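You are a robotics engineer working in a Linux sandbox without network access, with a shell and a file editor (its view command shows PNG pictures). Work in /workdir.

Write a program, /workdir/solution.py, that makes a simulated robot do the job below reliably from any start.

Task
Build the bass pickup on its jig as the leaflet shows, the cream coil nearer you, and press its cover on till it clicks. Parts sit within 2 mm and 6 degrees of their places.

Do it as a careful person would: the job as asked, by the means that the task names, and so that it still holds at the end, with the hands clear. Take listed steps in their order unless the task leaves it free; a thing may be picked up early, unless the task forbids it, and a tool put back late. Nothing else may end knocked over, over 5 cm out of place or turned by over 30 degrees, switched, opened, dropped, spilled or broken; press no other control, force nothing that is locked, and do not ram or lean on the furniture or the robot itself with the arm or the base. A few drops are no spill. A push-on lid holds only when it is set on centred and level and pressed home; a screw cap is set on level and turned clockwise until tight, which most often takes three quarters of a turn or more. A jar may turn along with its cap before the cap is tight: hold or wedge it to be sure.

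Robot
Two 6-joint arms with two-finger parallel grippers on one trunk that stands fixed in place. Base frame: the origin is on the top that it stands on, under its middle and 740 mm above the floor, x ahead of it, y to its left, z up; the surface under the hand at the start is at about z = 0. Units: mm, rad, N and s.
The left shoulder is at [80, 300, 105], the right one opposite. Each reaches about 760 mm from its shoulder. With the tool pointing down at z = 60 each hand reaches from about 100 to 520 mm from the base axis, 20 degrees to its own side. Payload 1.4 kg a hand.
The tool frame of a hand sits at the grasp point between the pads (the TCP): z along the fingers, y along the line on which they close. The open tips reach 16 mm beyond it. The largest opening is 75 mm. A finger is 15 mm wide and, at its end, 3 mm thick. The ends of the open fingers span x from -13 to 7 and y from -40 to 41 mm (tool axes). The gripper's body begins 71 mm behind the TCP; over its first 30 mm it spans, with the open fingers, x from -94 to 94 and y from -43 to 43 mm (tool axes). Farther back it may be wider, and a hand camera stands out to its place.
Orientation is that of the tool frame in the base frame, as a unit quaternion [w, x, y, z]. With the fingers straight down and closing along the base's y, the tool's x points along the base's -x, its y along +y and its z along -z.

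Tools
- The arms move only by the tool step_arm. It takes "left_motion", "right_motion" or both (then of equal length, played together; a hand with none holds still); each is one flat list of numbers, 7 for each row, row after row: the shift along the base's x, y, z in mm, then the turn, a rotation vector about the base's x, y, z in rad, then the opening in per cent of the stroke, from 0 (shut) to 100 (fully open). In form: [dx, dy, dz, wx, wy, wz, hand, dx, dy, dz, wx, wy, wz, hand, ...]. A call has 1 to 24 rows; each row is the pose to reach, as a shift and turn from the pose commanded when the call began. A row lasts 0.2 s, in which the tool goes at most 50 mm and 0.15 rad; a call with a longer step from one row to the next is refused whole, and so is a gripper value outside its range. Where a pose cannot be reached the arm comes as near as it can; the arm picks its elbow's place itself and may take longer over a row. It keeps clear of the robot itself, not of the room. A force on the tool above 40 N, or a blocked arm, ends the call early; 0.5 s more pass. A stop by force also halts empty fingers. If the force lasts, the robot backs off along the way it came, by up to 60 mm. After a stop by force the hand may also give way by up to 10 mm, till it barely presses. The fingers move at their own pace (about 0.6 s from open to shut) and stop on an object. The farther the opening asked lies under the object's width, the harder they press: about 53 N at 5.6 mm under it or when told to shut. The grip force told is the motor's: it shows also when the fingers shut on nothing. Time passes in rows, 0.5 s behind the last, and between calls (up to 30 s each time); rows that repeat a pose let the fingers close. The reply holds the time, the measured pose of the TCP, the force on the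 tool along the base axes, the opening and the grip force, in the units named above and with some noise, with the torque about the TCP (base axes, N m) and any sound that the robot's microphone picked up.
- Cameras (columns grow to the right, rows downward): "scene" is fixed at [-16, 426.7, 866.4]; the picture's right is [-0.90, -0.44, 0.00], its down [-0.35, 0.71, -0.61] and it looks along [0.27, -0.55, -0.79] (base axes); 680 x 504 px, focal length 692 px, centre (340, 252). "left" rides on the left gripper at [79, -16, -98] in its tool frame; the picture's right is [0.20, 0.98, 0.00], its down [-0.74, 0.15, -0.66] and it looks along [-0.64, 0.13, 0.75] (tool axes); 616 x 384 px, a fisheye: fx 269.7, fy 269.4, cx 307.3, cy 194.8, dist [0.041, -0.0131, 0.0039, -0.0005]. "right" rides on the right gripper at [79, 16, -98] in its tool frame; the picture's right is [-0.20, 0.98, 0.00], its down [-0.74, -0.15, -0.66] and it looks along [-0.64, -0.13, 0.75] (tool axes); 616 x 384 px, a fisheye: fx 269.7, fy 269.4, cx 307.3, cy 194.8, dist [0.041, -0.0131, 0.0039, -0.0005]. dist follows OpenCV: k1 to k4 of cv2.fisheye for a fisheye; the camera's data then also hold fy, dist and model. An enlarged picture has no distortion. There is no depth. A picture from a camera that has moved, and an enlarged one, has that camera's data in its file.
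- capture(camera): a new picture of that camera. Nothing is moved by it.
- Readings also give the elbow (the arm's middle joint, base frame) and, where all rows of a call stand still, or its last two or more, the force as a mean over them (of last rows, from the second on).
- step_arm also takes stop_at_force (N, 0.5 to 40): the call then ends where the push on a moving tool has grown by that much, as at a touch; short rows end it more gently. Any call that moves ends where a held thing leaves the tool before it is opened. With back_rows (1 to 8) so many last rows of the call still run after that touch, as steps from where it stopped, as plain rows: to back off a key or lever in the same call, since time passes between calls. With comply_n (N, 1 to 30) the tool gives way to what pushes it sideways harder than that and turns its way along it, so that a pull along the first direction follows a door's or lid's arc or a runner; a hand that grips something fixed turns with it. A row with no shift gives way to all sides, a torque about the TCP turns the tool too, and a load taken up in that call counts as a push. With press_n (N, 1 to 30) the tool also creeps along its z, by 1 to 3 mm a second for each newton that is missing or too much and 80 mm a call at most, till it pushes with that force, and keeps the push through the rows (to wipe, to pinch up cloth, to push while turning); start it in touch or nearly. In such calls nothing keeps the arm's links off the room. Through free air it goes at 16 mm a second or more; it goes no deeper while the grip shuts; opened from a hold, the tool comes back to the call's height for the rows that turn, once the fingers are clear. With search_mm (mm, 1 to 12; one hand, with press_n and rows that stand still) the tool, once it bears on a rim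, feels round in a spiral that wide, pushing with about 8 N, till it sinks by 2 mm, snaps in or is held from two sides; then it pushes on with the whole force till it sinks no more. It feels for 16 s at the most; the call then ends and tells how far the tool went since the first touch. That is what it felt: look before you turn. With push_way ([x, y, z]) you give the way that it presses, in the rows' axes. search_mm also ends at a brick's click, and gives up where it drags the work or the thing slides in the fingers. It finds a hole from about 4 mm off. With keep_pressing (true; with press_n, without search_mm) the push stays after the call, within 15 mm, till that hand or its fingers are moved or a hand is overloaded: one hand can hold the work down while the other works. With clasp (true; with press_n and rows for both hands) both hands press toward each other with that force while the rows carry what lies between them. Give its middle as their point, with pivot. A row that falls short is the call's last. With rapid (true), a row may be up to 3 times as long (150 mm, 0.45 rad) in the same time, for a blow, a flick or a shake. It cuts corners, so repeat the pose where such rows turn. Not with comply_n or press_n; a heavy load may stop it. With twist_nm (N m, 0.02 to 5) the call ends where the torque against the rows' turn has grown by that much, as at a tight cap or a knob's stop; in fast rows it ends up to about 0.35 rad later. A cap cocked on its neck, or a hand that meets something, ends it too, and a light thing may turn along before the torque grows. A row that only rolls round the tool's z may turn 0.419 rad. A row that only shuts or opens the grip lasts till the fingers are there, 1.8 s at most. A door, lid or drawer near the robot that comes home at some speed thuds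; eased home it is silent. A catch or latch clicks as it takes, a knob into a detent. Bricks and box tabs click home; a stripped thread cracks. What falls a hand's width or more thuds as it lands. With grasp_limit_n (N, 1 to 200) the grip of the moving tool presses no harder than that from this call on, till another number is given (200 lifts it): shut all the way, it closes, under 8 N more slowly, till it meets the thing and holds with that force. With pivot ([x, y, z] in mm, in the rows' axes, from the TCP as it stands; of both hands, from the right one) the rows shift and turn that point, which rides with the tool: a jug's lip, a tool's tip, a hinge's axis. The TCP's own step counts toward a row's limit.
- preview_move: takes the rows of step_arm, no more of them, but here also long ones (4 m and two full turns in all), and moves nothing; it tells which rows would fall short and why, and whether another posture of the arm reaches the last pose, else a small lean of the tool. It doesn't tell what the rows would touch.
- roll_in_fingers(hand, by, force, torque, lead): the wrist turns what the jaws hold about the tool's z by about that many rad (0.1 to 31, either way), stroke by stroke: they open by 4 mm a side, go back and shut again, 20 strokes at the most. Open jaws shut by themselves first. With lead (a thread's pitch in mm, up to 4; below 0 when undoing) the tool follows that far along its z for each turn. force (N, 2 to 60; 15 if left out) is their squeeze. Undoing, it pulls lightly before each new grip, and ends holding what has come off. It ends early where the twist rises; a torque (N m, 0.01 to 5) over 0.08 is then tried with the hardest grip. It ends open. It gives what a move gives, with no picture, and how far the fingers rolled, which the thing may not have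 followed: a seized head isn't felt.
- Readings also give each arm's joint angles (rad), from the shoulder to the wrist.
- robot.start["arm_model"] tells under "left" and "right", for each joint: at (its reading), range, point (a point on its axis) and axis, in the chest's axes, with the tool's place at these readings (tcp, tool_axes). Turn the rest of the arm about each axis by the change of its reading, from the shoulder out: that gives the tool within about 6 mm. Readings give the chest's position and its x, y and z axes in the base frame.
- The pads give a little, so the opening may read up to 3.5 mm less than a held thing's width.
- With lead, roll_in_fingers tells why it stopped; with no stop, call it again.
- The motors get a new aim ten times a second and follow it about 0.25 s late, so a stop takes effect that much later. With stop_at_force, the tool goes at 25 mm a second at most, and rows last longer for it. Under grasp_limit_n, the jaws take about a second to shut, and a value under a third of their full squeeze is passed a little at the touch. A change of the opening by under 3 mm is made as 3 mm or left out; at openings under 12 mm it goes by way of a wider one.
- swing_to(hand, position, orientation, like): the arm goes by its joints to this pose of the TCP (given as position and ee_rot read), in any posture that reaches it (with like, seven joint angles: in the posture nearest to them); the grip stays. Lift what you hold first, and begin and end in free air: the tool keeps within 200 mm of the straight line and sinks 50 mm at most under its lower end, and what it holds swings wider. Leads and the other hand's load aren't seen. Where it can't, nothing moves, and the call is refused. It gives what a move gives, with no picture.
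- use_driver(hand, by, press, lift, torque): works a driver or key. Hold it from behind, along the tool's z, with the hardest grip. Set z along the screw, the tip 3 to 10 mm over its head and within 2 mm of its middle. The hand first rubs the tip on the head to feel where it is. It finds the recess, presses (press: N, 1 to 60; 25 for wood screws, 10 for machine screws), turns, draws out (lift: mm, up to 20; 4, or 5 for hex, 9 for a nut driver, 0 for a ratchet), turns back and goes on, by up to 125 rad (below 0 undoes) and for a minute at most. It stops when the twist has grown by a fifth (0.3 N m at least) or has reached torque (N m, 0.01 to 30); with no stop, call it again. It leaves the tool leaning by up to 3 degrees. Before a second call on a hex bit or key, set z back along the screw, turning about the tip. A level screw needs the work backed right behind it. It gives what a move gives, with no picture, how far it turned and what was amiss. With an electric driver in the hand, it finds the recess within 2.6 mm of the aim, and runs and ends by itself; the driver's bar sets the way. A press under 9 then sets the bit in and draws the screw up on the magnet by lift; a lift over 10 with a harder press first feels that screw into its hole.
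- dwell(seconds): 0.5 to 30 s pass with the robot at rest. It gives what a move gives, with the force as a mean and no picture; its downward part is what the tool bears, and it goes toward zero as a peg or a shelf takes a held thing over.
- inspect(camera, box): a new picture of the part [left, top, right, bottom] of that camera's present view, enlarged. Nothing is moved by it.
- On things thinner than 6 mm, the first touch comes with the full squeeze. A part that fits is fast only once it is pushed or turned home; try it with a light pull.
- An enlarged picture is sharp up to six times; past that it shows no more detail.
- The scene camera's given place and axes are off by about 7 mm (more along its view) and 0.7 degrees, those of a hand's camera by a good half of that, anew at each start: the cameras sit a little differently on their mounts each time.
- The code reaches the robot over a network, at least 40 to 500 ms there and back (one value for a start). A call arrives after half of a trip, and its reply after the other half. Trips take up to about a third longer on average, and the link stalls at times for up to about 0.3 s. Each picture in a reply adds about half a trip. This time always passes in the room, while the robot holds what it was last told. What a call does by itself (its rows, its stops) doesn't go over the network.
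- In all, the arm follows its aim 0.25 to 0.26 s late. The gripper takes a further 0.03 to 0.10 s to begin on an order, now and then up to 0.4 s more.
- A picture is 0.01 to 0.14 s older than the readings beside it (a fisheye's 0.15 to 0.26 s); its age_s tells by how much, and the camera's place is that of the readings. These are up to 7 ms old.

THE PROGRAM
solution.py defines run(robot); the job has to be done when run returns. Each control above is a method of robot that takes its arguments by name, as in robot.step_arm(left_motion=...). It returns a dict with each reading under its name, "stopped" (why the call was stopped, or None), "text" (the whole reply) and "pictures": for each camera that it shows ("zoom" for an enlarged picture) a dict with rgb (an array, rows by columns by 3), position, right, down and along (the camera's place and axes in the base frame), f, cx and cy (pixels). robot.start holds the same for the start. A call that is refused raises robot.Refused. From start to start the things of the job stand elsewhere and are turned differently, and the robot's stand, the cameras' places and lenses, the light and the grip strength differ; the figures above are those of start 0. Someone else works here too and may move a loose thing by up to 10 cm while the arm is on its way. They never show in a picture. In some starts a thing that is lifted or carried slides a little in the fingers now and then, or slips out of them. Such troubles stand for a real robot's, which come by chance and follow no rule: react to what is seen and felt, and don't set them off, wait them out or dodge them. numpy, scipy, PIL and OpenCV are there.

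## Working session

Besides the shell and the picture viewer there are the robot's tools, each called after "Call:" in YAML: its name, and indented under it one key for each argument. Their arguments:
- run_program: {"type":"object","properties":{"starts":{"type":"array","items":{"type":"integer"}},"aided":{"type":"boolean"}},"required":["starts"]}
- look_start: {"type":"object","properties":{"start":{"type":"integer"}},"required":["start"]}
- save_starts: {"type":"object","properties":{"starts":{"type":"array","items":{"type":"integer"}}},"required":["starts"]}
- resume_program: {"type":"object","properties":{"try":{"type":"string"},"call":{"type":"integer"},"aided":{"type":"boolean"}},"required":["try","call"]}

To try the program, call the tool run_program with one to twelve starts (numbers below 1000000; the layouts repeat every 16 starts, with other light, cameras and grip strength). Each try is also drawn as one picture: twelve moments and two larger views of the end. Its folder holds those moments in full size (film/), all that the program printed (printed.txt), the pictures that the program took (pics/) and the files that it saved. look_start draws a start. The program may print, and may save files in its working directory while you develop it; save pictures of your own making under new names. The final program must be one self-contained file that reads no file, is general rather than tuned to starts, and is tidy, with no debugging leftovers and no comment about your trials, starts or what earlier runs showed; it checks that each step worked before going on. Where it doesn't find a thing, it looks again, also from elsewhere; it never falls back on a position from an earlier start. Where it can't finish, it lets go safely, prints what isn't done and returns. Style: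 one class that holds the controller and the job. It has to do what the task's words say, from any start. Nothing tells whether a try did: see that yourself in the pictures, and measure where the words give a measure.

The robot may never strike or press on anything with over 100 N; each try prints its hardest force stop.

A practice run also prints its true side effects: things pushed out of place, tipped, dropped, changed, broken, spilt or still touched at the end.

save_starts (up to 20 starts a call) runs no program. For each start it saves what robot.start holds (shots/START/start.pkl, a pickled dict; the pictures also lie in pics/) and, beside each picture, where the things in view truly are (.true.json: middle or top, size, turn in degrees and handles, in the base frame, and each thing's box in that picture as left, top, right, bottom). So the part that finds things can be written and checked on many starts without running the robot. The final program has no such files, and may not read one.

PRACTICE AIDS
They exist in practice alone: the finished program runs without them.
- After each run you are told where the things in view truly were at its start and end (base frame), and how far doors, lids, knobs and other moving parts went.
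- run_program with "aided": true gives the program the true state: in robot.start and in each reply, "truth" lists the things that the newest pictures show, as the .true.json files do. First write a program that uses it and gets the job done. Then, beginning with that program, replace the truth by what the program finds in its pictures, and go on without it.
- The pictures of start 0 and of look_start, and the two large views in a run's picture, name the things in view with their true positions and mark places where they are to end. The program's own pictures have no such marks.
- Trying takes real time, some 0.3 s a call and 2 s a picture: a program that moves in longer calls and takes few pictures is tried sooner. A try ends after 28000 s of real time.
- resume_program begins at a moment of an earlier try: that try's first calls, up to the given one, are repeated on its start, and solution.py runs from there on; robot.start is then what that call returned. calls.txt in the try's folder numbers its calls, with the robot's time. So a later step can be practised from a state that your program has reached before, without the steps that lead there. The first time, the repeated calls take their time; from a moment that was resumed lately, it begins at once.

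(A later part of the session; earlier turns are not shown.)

View /workdir/v/s.png

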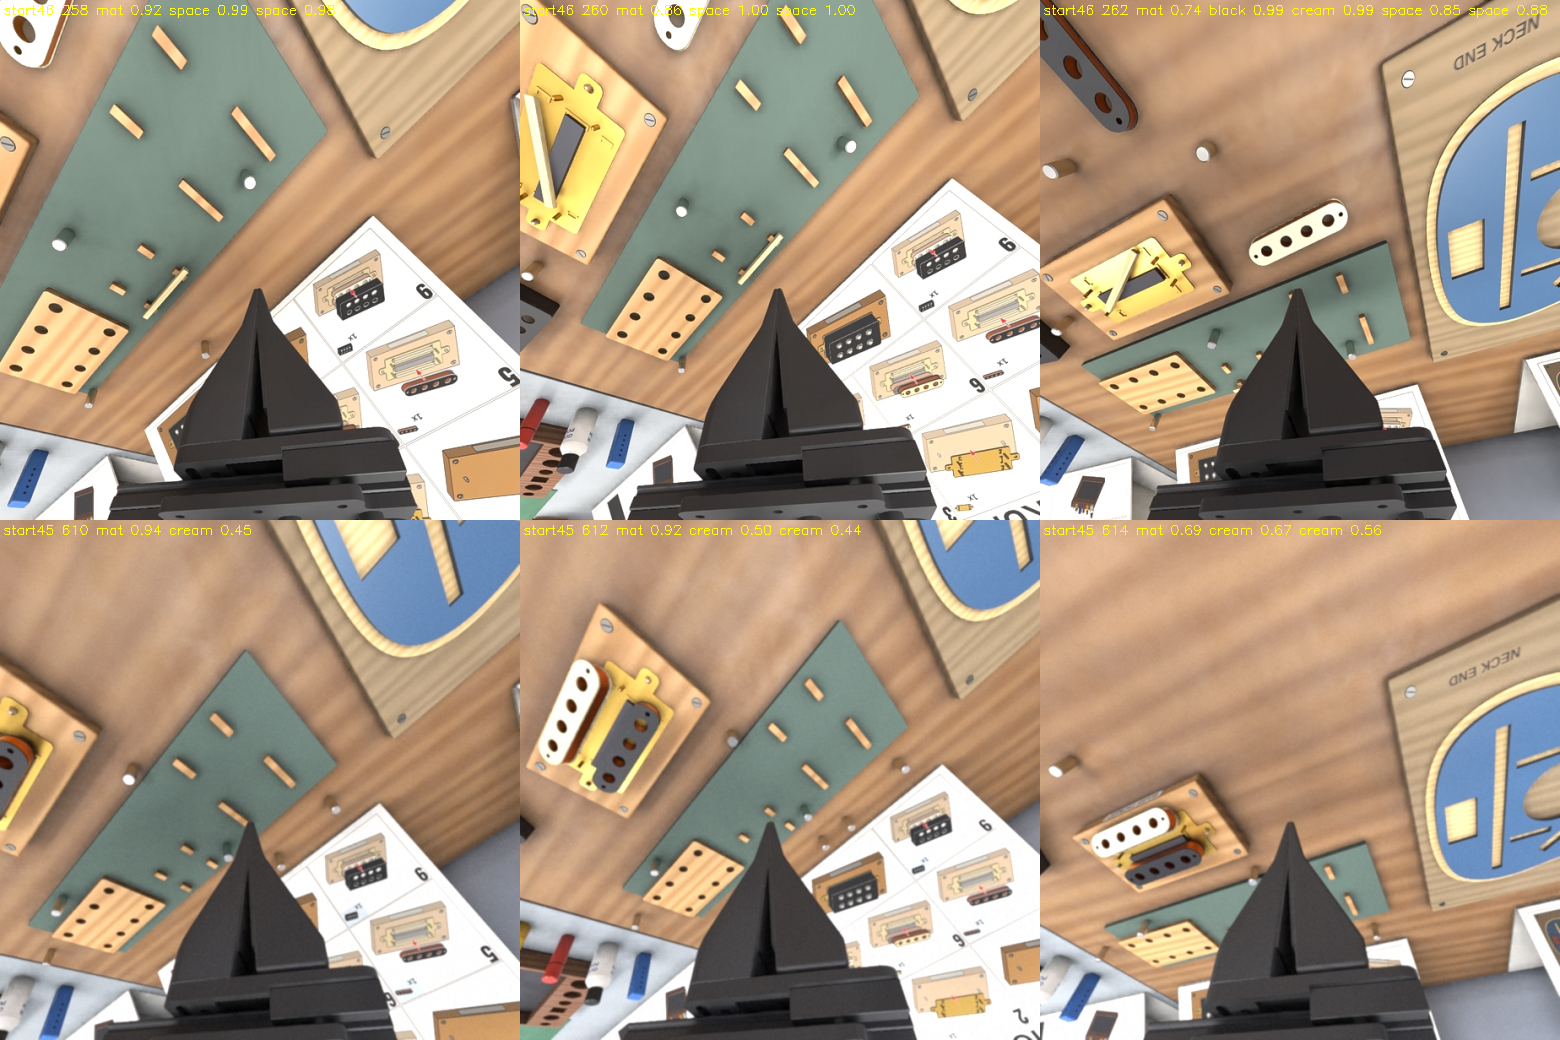

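```bash
cd /workdir; ls dev dev/src; wc -l dev/src/*.py; cat dev/src/a_head.py dev/src/b_model.py
```

```text
dev:
__pycache__
bord.py
build.py
bundle.py
cal1.pkl
cal1.py
cal17.pkl
cal2.py
cal3.py
cal4.pkl
d1.py
d2.py
d3.py
d4.py
d5.py
d6.py
data.py
e1.py
e2.py
e3.py
e4.py
e5.py
e6.py
ed.py
f1.py
f2.pkl
f2.py
fr.py
fr2.py
fr3.py
fr4.py
fr5.py
hook.py
hook_drop.py
hook_plain.py
hook_truth.py
kin.py
laya.pkl
layb.pkl
m1.py
m2.pkl
m2.py
m3.py
maps.pkl
mastdata.pkl
n.sh
off.py
parts.py
plot.py
pr.py
pr2.py
pr3.py
pr4.py
pr5.py
pr6.py
pr7.py
pr8.py
pr9.py
s1.py
s2.py
s3.py
s4.py
servo.py
show.py
sim.py
src
src_v15
src_v16
src_v17
src_v18
src_v19
src_v20
src_v21
survey_script.py
t1.py
t10.py
t11.py
t15.py
t2.pkl
t2.py
t3.py
t4.pkl
t4.py
t5.py
t6.pkl
t6.py
t7.py
t8.py
t9.py
tb.py
tf.py
th.py
tp.py
truth.pkl
tt.py
vis.py

dev/src:
a_head.py
b_model.py
c_vision.py
d_arm.py
e_see.py
f_find.py
g_job.py
h_hand.py
z_dev.py
   104 dev/src/a_head.py
   328 dev/src/b_model.py
   220 dev/src/c_vision.py
   317 dev/src/d_arm.py
   156 dev/src/e_see.py
   241 dev/src/f_find.py
   123 dev/src/g_job.py
   456 dev/src/h_hand.py
    78 dev/src/z_dev.py
  2023 total
"""Builds the bass pickup on its jig with the right arm, guided by the hand camera.

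Lengths are in mm and poses are 4 x 4 matrices. A part's frame lies in the middle of its
underside with x along it. The hand frame has the tool's axes and lies at the fingers' end.
"""
from functools import lru_cache
from itertools import product
from types import SimpleNamespace as Record

import cv2
import numpy as np
from scipy import fft
from scipy.optimize import least_squares
from scipy.spatial.transform import Rotation

cv2.setNumThreads(1)
norm = np.linalg.norm


# ---------------------------------------------------------------------------- geometry

def expm(vector):
    return cv2.Rodrigues(np.asarray(vector, float))[0]


def logm(R):
    sine = np.array([R[2, 1] - R[1, 2], R[0, 2] - R[2, 0], R[1, 0] - R[0, 1]]) / 2
    angle = np.arctan2(norm(sine), (np.trace(R) - 1) / 2)
    if angle > 3.1:
        return cv2.Rodrigues(np.ascontiguousarray(R))[0].ravel()
    return sine / np.sinc(angle / np.pi)


def frame(R=np.eye(3), p=(0, 0, 0)):
    M = np.eye(4)
    M[:3, :3], M[:3, 3] = R, p
    return M


def shift(x=0.0, y=0.0, z=0.0):
    return frame(p=(x, y, z))


def turn(yaw=0.0, pitch=0.0, roll=0.0):
    """A rotation about z, the new y and the new x, in degrees."""
    a = np.radians([yaw, pitch, roll])
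    return frame(expm([0, 0, a[0]]) @ expm([0, a[1], 0]) @ expm([a[2], 0, 0]))


def inv(M):
    return frame(M[:3, :3].T, -M[:3, :3].T @ M[:3, 3])


def apply(M, points):
    return np.asarray(points, float) @ M[:3, :3].T + M[:3, 3]


def nudge(M, d):
    """M moved by a shift and a rotation vector in its own axes."""
    return M @ frame(expm(d[3:]), d[:3])


def offset(A, B):
    """The nudge that takes A to B."""
    D = inv(A) @ B
    return np.r_[D[:3, 3], logm(D[:3, :3])]


def squared(axes):
    """The rotation nearest to three rounded axes."""
    U, _, V = np.linalg.svd(np.array(axes, float).T)
    return U @ V


def heading(M):
    return np.degrees(np.arctan2(M[1, 0], M[0, 0]))


def lean(M):
    return np.degrees(np.arccos(np.clip(M[2, 2], -1, 1)))


def lies(M):
    return lean(M) > 45


def steepness(hand):
    """A cost for a hand that does not point straight down."""
    return ((180 - lean(hand)) / 16) ** 2


def same_place(A, B, slack=1):
    return norm(offset(A, B) * [1, 1, 1, 40, 40, 40]) < 6 * slack


def spread(xy, z, tilt, yaw):
    """Standard deviations of a pose from mm and degrees."""
    return np.r_[xy, xy, z, np.radians([tilt, tilt, yaw])]


def corners(x, y, low, high):
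    return np.array(list(product((-x, x), (-y, y), (low, high))), float)


# ------------------------------------------------------------------------- edge models
# A row holds a point, the edge's direction, the normal of the wall at it, and its kind:
# a TOP edge shows from everywhere above, a FOOT edge only where its wall faces the camera.

TOP, FOOT = 0, 1
POLE_PLACES = (-28.5, -9.5, 9.5, 28.5)
ROW = 11.5
SHEET = 2.1
JIG = 18


def outline(points, normals, z, kind):
    zero = np.zeros(len(points))
    return np.c_[points, zero + z, -normals[:, 1], normals[:, 0], zero, normals, zero, zero + kind]


def ring(x, y, radius, z, count, kind=TOP):
    a = (np.arange(count) + 0.5) * 2 * np.pi / count
    normals = np.c_[np.cos(a), np.sin(a)]
    return outline(normals * radius + [x, y], normals, z, kind)


def line(a, b, z, count, kind=TOP):
    along = np.subtract(b, a)
    points = a + np.outer((np.arange(count) + 0.5) / count, along)
    return outline(points, np.tile([along[1], -along[0]], (count, 1)) / norm(along), z, kind)


def rounded(x, y, radius, z, counts, kind=TOP):
    """A rectangle with round corners; counts are for a long side, a short side and a corner."""
    arcs = ring(0, 0, radius, z, 4 * counts[2], kind) if counts[2] else np.zeros((0, 10))
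    arcs[:, :2] += np.sign(arcs[:, :2]) * [x - radius, y - radius]
    rows = [arcs]
    for s in (1, -1):
        rows.append(line((s * (radius - x), -s * y), (s * (x - radius), -s * y), z, counts[0], kind))
        if counts[1]:
            rows.append(line((s * x, s * (radius - y)), (s * x, s * (y - radius)), z, counts[1], kind))
    return np.vstack(rows)


def strut(a, b, count):
    """An edge of any direction."""
    along = np.subtract(b, a)
    points = a + np.outer(np.linspace(0.1, 0.9, count), along)
    return np.c_[points, np.tile(along / norm(along), (count, 1)), np.zeros((count, 4))]


def carried(M, edges):
    R = M[:3, :3].T
    return np.c_[apply(M, edges[:, :3]), edges[:, 3:6] @ R, edges[:, 6:9] @ R, edges[:, 9]]


def jig_edges():
    screws = [ring(x, y, 3.97, JIG + 0.9, 16) for x in (-66, 66) for y in (-36, 36)]
    return np.vstack([rounded(74.75, 44.75, 4, JIG, (36, 22, 0))] + screws)


def plate_edges():
    rows = [rounded(49, 27.1, 3, SHEET, (30, 0, 2)), rounded(62, 7, 4, SHEET, (1, 0, 3))[:12]]
    for s in (1, -1):
        for a, b, count in (((49, -24), (49, -7.5), 6), ((49, 7.5), (49, 24), 6), ((49.5, -7), (58, -7), 4),
                            ((58, 7), (49.5, 7), 4), ((62, -3), (62, 3), 3)):
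            rows.append(line(s * np.array(a), s * np.array(b), SHEET, count))
    top = np.vstack(rows)
    foot = top.copy()
    foot[:, 2], foot[:, 9] = 0, FOOT
    return np.vstack([top, foot, ring(-56, 0, 2.4, SHEET, 14), ring(56, 0, 2.4, SHEET, 14)])


def coil_edges():
    rims = [rounded(44.15, 11.05, 11.05, z, (24, 0, 6), kind) for z, kind in ((13, TOP), (11.5, FOOT), (0, FOOT))]
    return np.vstack(rims + [ring(x, 0, 4.95, 13, 20) for x in POLE_PLACES]
                     + [ring(x, 0, 1.7, 13, 12) for x in (-39.15, 39.15)])


def cover_edges():
    rims = [rounded(48, 26, 4, z, (30, 16, 3), kind) for z, kind in ((22, TOP), (0, FOOT))]
    return np.vstack(rims + [ring(x, y, 5.62, 22, 16) for x in POLE_PLACES for y in (-ROW, ROW)])


def bar_edges(half_width, top):
    return np.vstack([rounded(34, half_width, 0.6, z, (20, 10, 0), kind) for z, kind in ((top, TOP), (0, FOOT))])


def tipped_coil_edges():
    """A coil that stands on the rims of its flanges."""
    outer, inner = (rounded(44.15, 11.05, 11.05, z, (20, 0, 3)) for z in (6.5, 5))
    face = np.vstack([outer[outer[:, 7] < 0]] + [ring(x, 0, 4.95, 6.5, 8) for x in POLE_PLACES])
    face[:, 9] = FOOT
    flange = np.vstack([outer[outer[:, 7] > 0], inner[inner[:, 7] > 0], face])
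    flange[:, 6:9] = (0, 0, 1)
    half = np.vstack([carried(shift(z=11) @ turn(0, 0, 90), flange), line((43, -5), (43, 5), 14, 8)])
    return np.vstack([half, carried(turn(180), half)])


def pole_edges(eye):
    """A pole as it shows from this point of its own frame. Its mirroring shaft counts for little."""
    bearing = np.arctan2(eye[1], eye[0])
    half = np.arccos(min(4.75 / max(norm(eye[:2]), 1e-6), 1))
    sides = [4.75 * np.array([np.cos(a), np.sin(a)]) for a in (bearing - half, bearing + half)]
    faint, clear = [strut(np.r_[side, 0], np.r_[side, 24], 12) for side in sides], []
    for face, rim, in_view in ((24, 23.05, eye[2] > 24), (0, 0.95, eye[2] < 0)):
        near = ring(0, 0, 4.75, rim, 24)
        (clear if in_view else faint).append(near[near[:, 6:8] @ eye[:2] > 0])
        if in_view:
            clear.append(ring(0, 0, 3.85, face, 24))
    faint = np.vstack(faint)
    faint[:, 6:9], faint[:, 9] = eye / norm(eye), FOOT
    return np.vstack([faint] + clear)


def finger_edges(gap):
    """The fingers' edges that the hand camera sees, in the hand frame."""
    inner, outer, knee, root, rear, heel, back = np.array([
        (5.43, -0.03, -1.96), (5.67, 2.77, -0.84), (5.93, 7.65, -29.06), (6.3, 26.72, -75.12),
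        (-5.18, 0.08, -1.64), (-17.75, 0.09, -15.49), (-34.17, 1.2, -33.59)])
    fingers = []
    for side, least_gap in ((-1, 10), (1, 70)):
        rows = [strut(outer, knee, 16), strut(knee, knee + 0.75 * (root - knee), 14),
                strut(0.8 * inner + 0.2 * outer, 0.2 * inner + 0.8 * outer, 2)]
        if gap > least_gap:
            rows += [strut(inner, rear, 6), strut(rear, heel, 8), strut(heel, back, 12)]
        rows = np.vstack(rows)
        rows[:, 1] += gap / 2
        rows[:, [1, 4]] *= side
        fingers.append(rows)
    return np.vstack(fingers)


# ------------------------------------------------------------------------------ solids
# A block is an upright box with rounded sides: its middle, its half sizes and the radius.

def block(x, y, top, radius=0.0, at=(0, 0)):
    return [*at, top / 2, x, y, top / 2, radius]


BARS = ("magnet", "spacer")


def new_thing(kind, pose):
    return Record(kind=kind, pose=pose, built=False, rating=0, misses=0, grasp=None)


def plain(kind):
    """The name of a kind of part, however it lies or is held."""
    return kind.replace(TIPPED, "").replace(BY_POSTS, "")


def same_part(one, other):
    first, second = (apply(part.pose, KINDS[part.kind].blocks[0][:3]) for part in (one, other))
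    return plain(one.kind) == plain(other.kind) and norm((first - second) * [1, 1, 0.6]) < 8


def distinct(parts):
    """The likeliest find at each place, the best first."""
    parts = sorted(parts, key=lambda part: -part.rating)
    return [part for k, part in enumerate(parts) if not any(same_part(part, other) for other in parts[:k])]


def pole_middle(pose):
    return apply(pose, (0, 0, 12))


def span(part, grasp):
    """How wide a part is between fingers that hold it in this way."""
    kind, axis = KINDS[part.kind], np.abs(grasp[1, :3]).argmax()
    return kind.width if axis == 1 else 2 * kind.blocks[0][3 + axis]


def distances(thing, points):
    """How far each point lies outside a thing; negative inside."""
    blocks = np.array(KINDS[thing.kind].blocks)
    over = np.abs(apply(inv(thing.pose), points)[..., None, :] - blocks[:, :3]) - blocks[:, 3:6]
    flat = over[..., :2] + blocks[:, 6:]
    flat = norm(np.maximum(flat, 0), axis=-1) + np.minimum(flat.max(-1), 0) - blocks[:, 6]
    return np.maximum(flat, over[..., 2]).min(-1)


def hidden_by(thing, eye, points):
    """Which points a thing hides from the eye, or nearly so."""
    rays = (eye - points) / norm(eye - points, axis=1, keepdims=True)
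    samples = points[:, None] + rays[:, None] * np.arange(2, 80, 2.5)[:, None]
    return (distances(thing, samples + [0, 0, 0.6]) < 0.6).any(1)


# The height, the span in x and the thickness of a finger, from its end upward.
FINGER = np.array([(0, -5.5, 5.8, 2.8), (-29, -30, 6, 7.7), (-56, -60, 6.3, 19), (-70, -97, 7, 27), (-82, -97, 8, 28)])


def hand_bodies(gap):
    """Convex pieces of the hand that may show in its camera."""
    bodies = [np.array(list(product((-92, 9), (-45, 45), (-75, -100))), float)]
    for side in (-1, 1):
        cuts = [[(x, side * (gap / 2 + y), z) for x in (rear, front) for y in (0, thick)]
                for z, rear, front, thick in FINGER]
        bodies += [np.array(a + b) for a, b in zip(cuts, cuts[1:])]
    return bodies


@lru_cache
def hand_cloud(gap):
    """Points on the fingers, the gripper's body, the camera and the wrist."""
    points = []
    for z in np.r_[0:-12:-3, -12:-45:-6, -45:-71:-12.5]:
        rear, front, thick = (np.interp(-z, -FINGER[:, 0], FINGER[:, k]) for k in (1, 2, 3))
        xs = np.linspace(rear, front, int((front - rear) / (4 - z / 8)) + 2)
        points += [(x, side * (gap / 2 + y), z) for x in xs for y in (0, thick) for side in (-1, 1)]
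    points += product(np.linspace(-97, 8, 6), np.linspace(-44, 44, 5), (-78, -117))
    points += product((70, 86, 102), (0, 16, 32), (-101, -133))
    points += product((-80, -44, -8), (-36, 36), (-170, -230))
    return np.array(points)


def beads(a, b, radius, count=8):
    """A capsule as a row of spheres."""
    return np.c_[np.linspace(a, b, count), np.full(count, radius)]


# What the robot keeps apart: its right shoulder and its trunk, and its hand with the fingers shut.
BODY = np.vstack([beads((68, -377, 49), (68, -223, 49), 22, 16), beads((60, -300, 96), (60, -300, 158), 56),
                  beads((0, 0, 0), (0, 0, 34), 41), beads((-4, 0, 86), (-92, 0, 257), 25, 16)])
HAND = np.vstack([beads((-2, -2, -21), (-85, 16, -91), 26), beads((-2, 2, -21), (-85, -16, -91), 26),
                  beads((-52, 0, -107), (-16, 0, -107), 53), beads((95, 19, -83), (94, 35, -113), 0)])


def crowding(hand, gap):
    """A cost for a hand that the robot may not let so near its body."""
    points = apply(hand, HAND[:, :3] + np.outer(np.repeat([1, -1, 0, 0], 8), [0, gap / 2, 0]))
    room = norm(points[:, None] - BODY[:, :3], axis=2) - HAND[:, 3:] - BODY[:, 3]
    return max(15 - room.min(), 0) ** 2 / 5


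def lifted(hand, height):
    """A pose this much above another; it lies aslant, along the fingers' faces, where the robot's body overhangs."""
    ways = [slope * np.cross(hand[:3, 1], (0, 0, 1)) + (0, 0, 1) for slope in (0, -0.5, 0.5, -1, 1, -1.5, 1.5)]
    way = min(ways, key=lambda way: 10 * norm(way) + sum(crowding(shift(*h * way) @ hand, 25) for h in (12, 24, 36)))
    return shift(*height * way) @ hand


# ------------------------------------------------------------------------------- parts
# top: the height of its upper face. level: where that face is looked for. face: points on it.
# tint: bounds of its brightness, green to red, blue to green and purple to green, against the jig's wood.
# grip: the height that the fingers' end goes down to. band: how far under and over that they may end.
# holds: where along it the fingers may take it, and at what cost. squeeze: the grip's force in N.
# lead: how far above its seat it meets what guides it. caught: under which height it is in that guide.
# drop: from how high it may be let go. proud: how high it may be felt to stand when it is home.

DARK = ((0.12, 1.1, 1.22, 0.98), (0.95, 1.5, 1.75, 2))
PALE = ((0.7, 1.05, 0.95, 0), (2, 1.35, 1.27, 2))
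COPPER = ((0.3, 0.4, 0.3, 0), (2.5, 1.25, 1.25, 2))
TIPPED, BY_POSTS = " on its side", " with its posts for a handle"


def patch(xs, ys, z):
    return np.array(list(product(xs, ys, [z])), float)


def near_middle(leeway):
    return [(along, (along / leeway) ** 2) for along in range(-27, 28, 9)]


def variant(kind, **changes):
    return Record(**{**vars(kind), **changes})


def bar(width, top, grip, count, tint):
    return Record(edges=bar_edges(width / 2, top), blocks=[block(34, width / 2, top)], count=count, width=width,
                  top=top, level=15 + top, face=patch(range(-28, 29, 4), [0], top), tint=tint, grip=grip,
                  band=(0.6, 1.1), holds=near_middle(12), squeeze=35, lead=2, caught=0.8, drop=0.4, proud=1)


def coil(grip, band, tint):
    return Record(edges=coil_edges(), blocks=[block(44.1, 11, 13, 11)], count=1, width=22,
                  top=13, level=13, face=patch(range(-36, 37, 6), (-8, 8), 13), tint=tint,
                  grip=grip, band=band, holds=near_middle(12), squeeze=35, lead=6, caught=4.9, drop=4.2, proud=1.2)


def tipped_coil():
    return Record(edges=tipped_coil_edges(), blocks=[block(44.1, 6.5, 22)], count=1, width=13,
                  top=22, level=22, face=patch(range(-30, 31, 5), (-2, 2), 21.5), tint=COPPER,
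                  grip=14, band=(2, 2), holds=near_middle(12), squeeze=35)


# The rests on the parts' mat: their half length, and where they lie along it and across it.
RESTS = ((20.5, (-148, -88), 22.5), (10.5, (-142, -93), -43), (7, (-24, 24), 12.5), (7, (-24, 24), 46.5))

KINDS = {
    "plate": Record(edges=plate_edges(), count=1, width=54,
                    blocks=[block(49, 27, SHEET, 3), block(62, 7, SHEET, 4)]
                    + [block(1.5, 1.5, SHEET + 12, 1.5, at) for at in product((-39.2, 39.2), (-ROW, ROW))],
                    top=SHEET, level=8, face=patch(range(-40, 41, 8), range(-20, 21, 8), SHEET),
                    tint=((0.35, 0.88, 0.3, 0), (2.5, 1.35, 1, 2)),
                    grip=-0.8, band=(1.7, 1), holds=near_middle(8), squeeze=45, lead=6, caught=3.8, drop=3, proud=1.2),
    "cover": Record(edges=cover_edges(), blocks=[block(48, 26, 22, 4)], count=1, width=52,
                    top=22, level=22, face=patch(range(-40, 41, 8), (-21, 0, 21), 22), tint=DARK,
                    grip=9, band=(2.5, 2.5), holds=near_middle(12), squeeze=25, lead=21, caught=8, drop=6),
    "black coil": coil(5, (1.5, 2), DARK),
    "cream coil": coil(10, (0.9, 0.8), ((0.9, 1.08, 1.02, 0), (2.3, 1.42, 1.6, 2))),
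    "magnet": bar(12, 6, 1.8, 1, DARK),
    "spacer": bar(5, 6, 1.8, 2, PALE),
    "black coil" + TIPPED: tipped_coil(),
    "cream coil" + TIPPED: tipped_coil(),
    "magnet" + TIPPED: bar(6, 12, 7.2, 1, DARK),
    "spacer" + TIPPED: bar(6, 5, 1.5, 2, PALE),
    "pole": Record(blocks=[block(4.75, 4.75, 24, 4.75)], count=8, width=9.5,
                   top=24, face=np.linspace((0, 0, 6), (0, 0, 22), 5),
                   grip=16, band=(2, 1.6), squeeze=30, lead=19, caught=15.5, drop=13, proud=1.5),
    "jig": Record(edges=jig_edges(), face=patch(range(-70, 71, 5), (-42, -38, 38, 42), JIG),
                  blocks=[block(75, 45, JIG, 4)] + [block(2, 2, JIG + 6, 2, (x, 0)) for x in (-56, 56)]),
    "mat": Record(edges=rounded(190, 62, 2, 8, (60, 24, 0)),
                  blocks=[block(190, 62, 8), block(64, 39.5, 15, 0, (126, 6))]
                  + [block(3.3, half, 15, 0, (x, y)) for half, xs, y in RESTS for x in xs]),
    "bench": Record(blocks=[block(2000, 2000, 50)]),
    "trunk": Record(blocks=[block(66, 66, 50, 66), block(52, 52, 112, 52)]
                    + [block(38, 38, top, 38, (x, 0)) for x, top in ((-20, 150), (-50, 200), (-80, 260), (-120, 900))]),
    "shoulder": Record(blocks=[block(45, 45, 130, 30), block(36, 98, 6)]),
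}
KINDS["plate" + BY_POSTS] = variant(KINDS["plate"], width=2 * ROW + 3, top=SHEET + 12, grip=6, band=(1.8, 2),
                                    holds=[(-39.2, 0), (39.2, 0)])

# The leaflet's steps: a part, what it goes on and its place there. The jig's y points away from the robot.
STEPS = [("plate", "jig", shift(z=JIG)), ("magnet", "plate", shift(z=SHEET)),
         *[("spacer", "plate", shift(0, y, SHEET)) for y in (19.5, -19.5)],
         ("black coil", "plate", shift(0, ROW, SHEET + 6)), ("cream coil", "plate", shift(0, -ROW, SHEET + 6)),
         *[("pole", coil, shift(x, 0, -6)) for coil in ("black coil", "cream coil") for x in POLE_PLACES],
         ("cover", "plate", shift(z=SHEET))]
```

```bash
cd /workdir; cat dev/src/c_vision.py
```

```text
# ------------------------------------------------------------------------------ vision

def make_view(picture):
    """A picture made ready for measuring; its camera is where the robot reads it."""
    camera = frame(squared([picture["right"], picture["down"], picture["along"]]), picture["position"])
    return Record(rgb=cv2.GaussianBlur(picture["rgb"].astype(np.float32), (0, 0), 0.6), f=picture["f"],
                  centre=np.array([picture["cx"], picture["cy"]]) - 0.5, camera=camera,
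                  mask=np.zeros(picture["rgb"].shape[:2], np.uint8))


def project(view, points):
    """Pixels of points that are given in the camera's frame."""
    return view.f * points[..., :2] / np.maximum(points[..., 2:], 1) + view.centre


def pixels(view, points):
    return project(view, apply(inv(view.camera), points))


def on_plane(view, pixel, z):
    ray = np.r_[(pixel - view.centre) / view.f, 1] @ view.camera[:3, :3].T
    return view.camera[:3, 3] + ray * (z - view.camera[2, 3]) / min(ray[2], -0.05)


def masked(view, bodies, margin=3):
    """The view's mask with the outlines of these convex bodies added."""
    mask = view.mask.copy()
    for body in bodies:
        hull = cv2.convexHull(np.rint(np.clip(pixels(view, body), -3000, 3000)).astype(np.int32))
        cv2.fillConvexPoly(mask, hull, 1)
        cv2.polylines(mask, [hull], True, 1, 2 * margin)
    return mask


def in_sight(mask, u):
    size = np.array(mask.shape[::-1])
    cell = np.clip(np.rint(u), 0, size - 1).astype(int)
    return ((u > 3) & (u < size - 4)).all(-1) & (mask[cell[..., 1], cell[..., 0]] == 0)


def visible_edges(view, pose, edges, mask):
    """The model's points that the camera sees: rows, camera coordinates, pixels, image normals."""
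    seen = inv(view.camera) @ pose
    X = apply(seen, edges[:, :3])
    u = project(view, X)
    along = project(view, X + 0.05 * edges[:, 3:6] @ seen[:3, :3].T) - u
    along /= norm(along, axis=1, keepdims=True) + 1e-12
    eye = inv(seen)[:3, 3] - edges[:, :3]
    facing = (eye * edges[:, 6:9]).sum(1) / norm(eye, axis=1)
    ok = in_sight(mask, u) & ((edges[:, 9] == TOP) | (facing > 0.15))
    return edges[ok], X[ok], u[ok], np.c_[along[:, 1], -along[:, 0]][ok]


def nearest_edges(view, u, normals, reach):
    """How far along its normal each pixel lies from the likeliest edge, and a weight for it."""
    steps = np.arange(-np.ceil(2.5 * reach + 2), np.ceil(2.5 * reach + 2) + 0.01, 0.5)
    along = np.c_[-normals[:, 1], normals[:, 0]]
    profile = 0
    for side in (-1.5, 0, 1.5):
        xy = (u[:, None] + side * along[:, None] + steps[None, :, None] * normals[:, None]).astype(np.float32)
        profile = profile + cv2.remap(view.rgb, xy[..., 0], xy[..., 1], cv2.INTER_CUBIC,
                                      borderMode=cv2.BORDER_REPLICATE) / 3
    slope = norm(profile[:, 2:] - profile[:, :-2], axis=2)
    contrast = slope[:, 1:-1] * 8 / np.sqrt(np.maximum(profile[:, 2:-2].mean(2), 0) + 6)
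    peak = (slope[:, 1:-1] >= slope[:, :-2]) & (slope[:, 1:-1] > slope[:, 2:]) & (contrast > 2)
    steps = steps[2:-2]
    score = peak * np.sqrt(np.minimum(contrast, 25)) * np.exp(-0.5 * (steps / (1.3 * reach)) ** 2)
    best, rows = score.argmax(1), np.arange(len(u))
    a, b, c = (slope[rows, best + k] for k in range(3))
    gap = steps[best] + 0.25 * np.clip((a - c) / np.minimum(a - 2 * b + c, -1e-6), -1, 1)
    return gap, peak[rows, best] * contrast[rows, best] / (contrast[rows, best] + 4)


def fit_edges(view, pose, edges, sigma, mask=None, reach=4, mean=None):
    """Moves a model onto the picture's edges, held near `mean` by the deviations `sigma`.

    The result tells the pose, the share of the visible model that lies on edges, the number of
    visible points, and the information that the picture gave about the pose.
    """
    mask = view.mask if mask is None else mask
    mean = pose if mean is None else mean
    prior = np.diag(1 / sigma ** 2)
    for scale in [s for s in (12, 9, 6, 4, 3, 2, 1.5, 1, 1, 0.8) if s <= reach]:
        model, X, u, normals = visible_edges(view, pose, edges, mask)
        if len(u) < 8:
            return Record(pose=pose, share=0.0, count=0, information=prior * 0)
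        gap, weight = nearest_edges(view, u, normals, scale)
        pull = np.c_[normals, -(normals * X[:, :2]).sum(1) / X[:, 2]] * view.f / X[:, 2:]
        pull = pull @ view.camera[:3, :3].T @ pose[:3, :3]
        J = np.c_[pull, np.cross(model[:, :3], pull)]
        home, step = offset(pose, mean), np.zeros(6)
        for _ in range(4):
            w = weight / (1 + ((gap - J @ step) / (0.6 * scale)) ** 2) ** 2 / scale ** 2
            information = (J.T * w) @ J
            step = np.linalg.solve(information + prior, (J.T * w) @ gap + prior @ home)
        pose = nudge(pose, step)
    share = np.average((weight > 0) & (np.abs(gap - J @ step) < 1), weights=1 - 0.75 * model[:, 9])
    return Record(pose=pose, share=share, count=len(u), information=information)


def directions(rgb, blur):
    """Edge directions as complex numbers of twice the normal's angle; strong edges reach 1."""
    tone = np.sqrt(rgb + 6) * 16
    detail = cv2.GaussianBlur(tone, (0, 0), 0.7) - 0.9 * cv2.GaussianBlur(tone, (0, 0), 2.5)
    slope = (cv2.Sobel(detail, -1, 1, 0) + 1j * cv2.Sobel(detail, -1, 0, 1)) / 8
    field = (slope ** 2).sum(2)
    field /= np.abs(field) + 4
    return cv2.GaussianBlur(field.real.copy(), (0, 0), blur) + 1j * cv2.GaussianBlur(field.imag.copy(), (0, 0), blur)


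def slide_onto(view, pose, edges, mask, radius, scales=(1,)):
    """The pose, moved across the line of sight by up to `radius` pixels, that best meets edges."""
    field = directions(view.rgb, 1.5) * (mask == 0)
    grid = np.arange(-radius, radius + 1, 2)
    moves = np.array(list(product(grid, grid)))
    eye, options = view.camera[:3, 3], []
    for scale in scales:
        near = frame(pose[:3, :3], eye + (pose[:3, 3] - eye) / scale)
        _, _, u, normals = visible_edges(view, near, edges, mask)
        if len(u) < 8:
            continue
        cells = np.clip(np.rint(u).astype(int) + moves[:, None], 0, np.array(mask.shape[::-1]) - 1)
        score = (field[cells[..., 1], cells[..., 0]] @ (normals[:, 0] - 1j * normals[:, 1]) ** 2).real / len(u)
        depth = apply(inv(view.camera), near[:3, 3])[2]
        options.append((score.max(), shift(*view.camera[:3, :2] @ moves[score.argmax()] * depth / view.f) @ near))
    return max(options, key=lambda option: option[0])[1] if options else pose


def fit_around(view, pose, edges, sigma, reach):
    """Fits a model where it is expected and, if that leaves doubt, a little way around."""
    fit = fit_edges(view, pose, edges, sigma, reach=reach)
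    if fit.share < 0.8:
        other = fit_edges(view, slide_onto(view, pose, edges, view.mask, 30), edges, sigma, reach=3)
        fit = other if other.share > fit.share + 0.05 else fit
    return fit


def plan_view(view, z, size=480):
    """The view as a map of the level z at 1 mm a pixel: its corner, its tones, where it is valid."""
    ahead = on_plane(view, view.centre - [0, 0.2 * view.f], z)
    corner = np.r_[ahead[:2] - size / 2, z]
    grid = np.stack(np.meshgrid(np.arange(size), np.arange(size), [0]), -1)[:, :, 0] + corner
    u = pixels(view, grid).astype(np.float32)
    density = view.f / norm(ahead - view.camera[:3, 3])
    rgb = cv2.GaussianBlur(view.rgb, (0, 0), 0.4 * density) if density > 1.6 else view.rgb
    plan = cv2.remap(rgb, u[..., 0], u[..., 1], cv2.INTER_LINEAR, borderMode=cv2.BORDER_REPLICATE)
    return corner, plan, in_sight(view.mask, u)


def match_outline(view, edges, z, count, scales, likely=lambda rgb: 1):
    """The best level poses, with their scores, of a part whose top edges lie near the level z.

    `likely` tells from the colours where its middle can be.
    """
    top = edges[edges[:, 9] == TOP]
    corner, plan, valid = plan_view(view, z)
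    spectrum = fft.fft2(directions(plan, 1.6) * valid)
    best, choice = np.zeros(valid.shape), np.zeros(valid.shape, int)
    trials = list(product(range(0, 180, 5), scales))
    for k, (yaw, scale) in enumerate(trials):
        spin = np.exp(1j * np.radians(yaw))
        points = (top[:, 0] + 1j * top[:, 1]) * spin * scale
        stencil = np.zeros(valid.shape, np.complex64)
        np.add.at(stencil, (np.rint(points.imag).astype(int), np.rint(points.real).astype(int)),
                  ((top[:, 6] + 1j * top[:, 7]) * spin) ** 2 / len(top))
        score = fft.ifft2(spectrum * fft.fft2(stencil).conj()).real
        choice[score > best] = k
        best = np.maximum(best, score)
    best *= likely(plan)
    found, eye = [], view.camera[:3, 3]
    for _ in range(count):
        row, column = np.unravel_index(best.argmax(), best.shape)
        yaw, scale = trials[choice[row, column]]
        middle = eye + (corner + [column, row, 0] - eye) / scale
        found.append((best[row, column], shift(*middle) @ turn(yaw) @ shift(z=-np.median(top[:, 2]))))
        cv2.circle(best, (int(column), int(row)), 14, 0, -1)
    return found


def weight_of(information, floor):
    """A matrix that whitens a pose's misfit, which is never trusted beyond the deviations `floor`."""
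    variance = np.linalg.inv(information + np.eye(6) * 1e-3) + np.diag(floor ** 2)
    return np.linalg.cholesky(np.linalg.inv(variance)).T


def colour_at(view, points):
    """The middle colour of the points that are in sight."""
    u = pixels(view, points)
    cells = np.rint(u[in_sight(view.mask, u)]).astype(int)
    return np.median(view.rgb[cells[:, 1], cells[:, 0]], axis=0) + 1 if len(cells) else np.full(3, np.nan)


def overhead(views, grid, feature):
    """A feature of the colours at a grid of points, from the views that look down on them most steeply."""
    total, weight = np.zeros(grid.shape[:2]), np.full(grid.shape[:2], 1e-3)
    for view in views:
        X = apply(inv(view.camera), grid)
        u = project(view, X).astype(np.float32)
        seen = cv2.GaussianBlur(cv2.erode(in_sight(view.mask, u).astype(np.float32), np.ones((9, 9))), (0, 0), 2)
        w = seen * ((view.camera[2, 3] - grid[..., 2]) / norm(X, axis=2)) ** 5
        total += w * cv2.remap(feature(view.rgb), u[..., 0], u[..., 1], cv2.INTER_LINEAR)
        weight += w
    return (total / weight).astype(np.float32), np.minimum(10 * weight, 1)


def stands_out(image, yaw, half):
    """How much brighter than all its sides a pole's end, or a stripe of this half length, is at each pixel."""
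    x, y = np.meshgrid(np.arange(-22, 23), np.arange(-22, 23))
    along, across = x * np.cos(yaw) + y * np.sin(yaw), y * np.cos(yaw) - x * np.sin(yaw)
    beyond = np.abs(along) - half
    gap = np.hypot(np.maximum(beyond, 0), across)

    def mean(region):
        return cv2.filter2D(image, -1, (region / region.sum()).astype(np.float32))

    ends = beyond > np.abs(across)
    sides = (ends & (along > 0), ends & (along < 0), ~ends & (across >= 0), ~ends & (across <= 0))
    around = np.array([mean(side & (gap > 6.5) & (gap < 9.5)) for side in sides])
    inside = np.minimum(mean((gap < 3.2) & (along >= 0)), mean((gap < 3.2) & (along <= 0)))
    return inside - (around.max(0) + around.mean(0)) / 2
```

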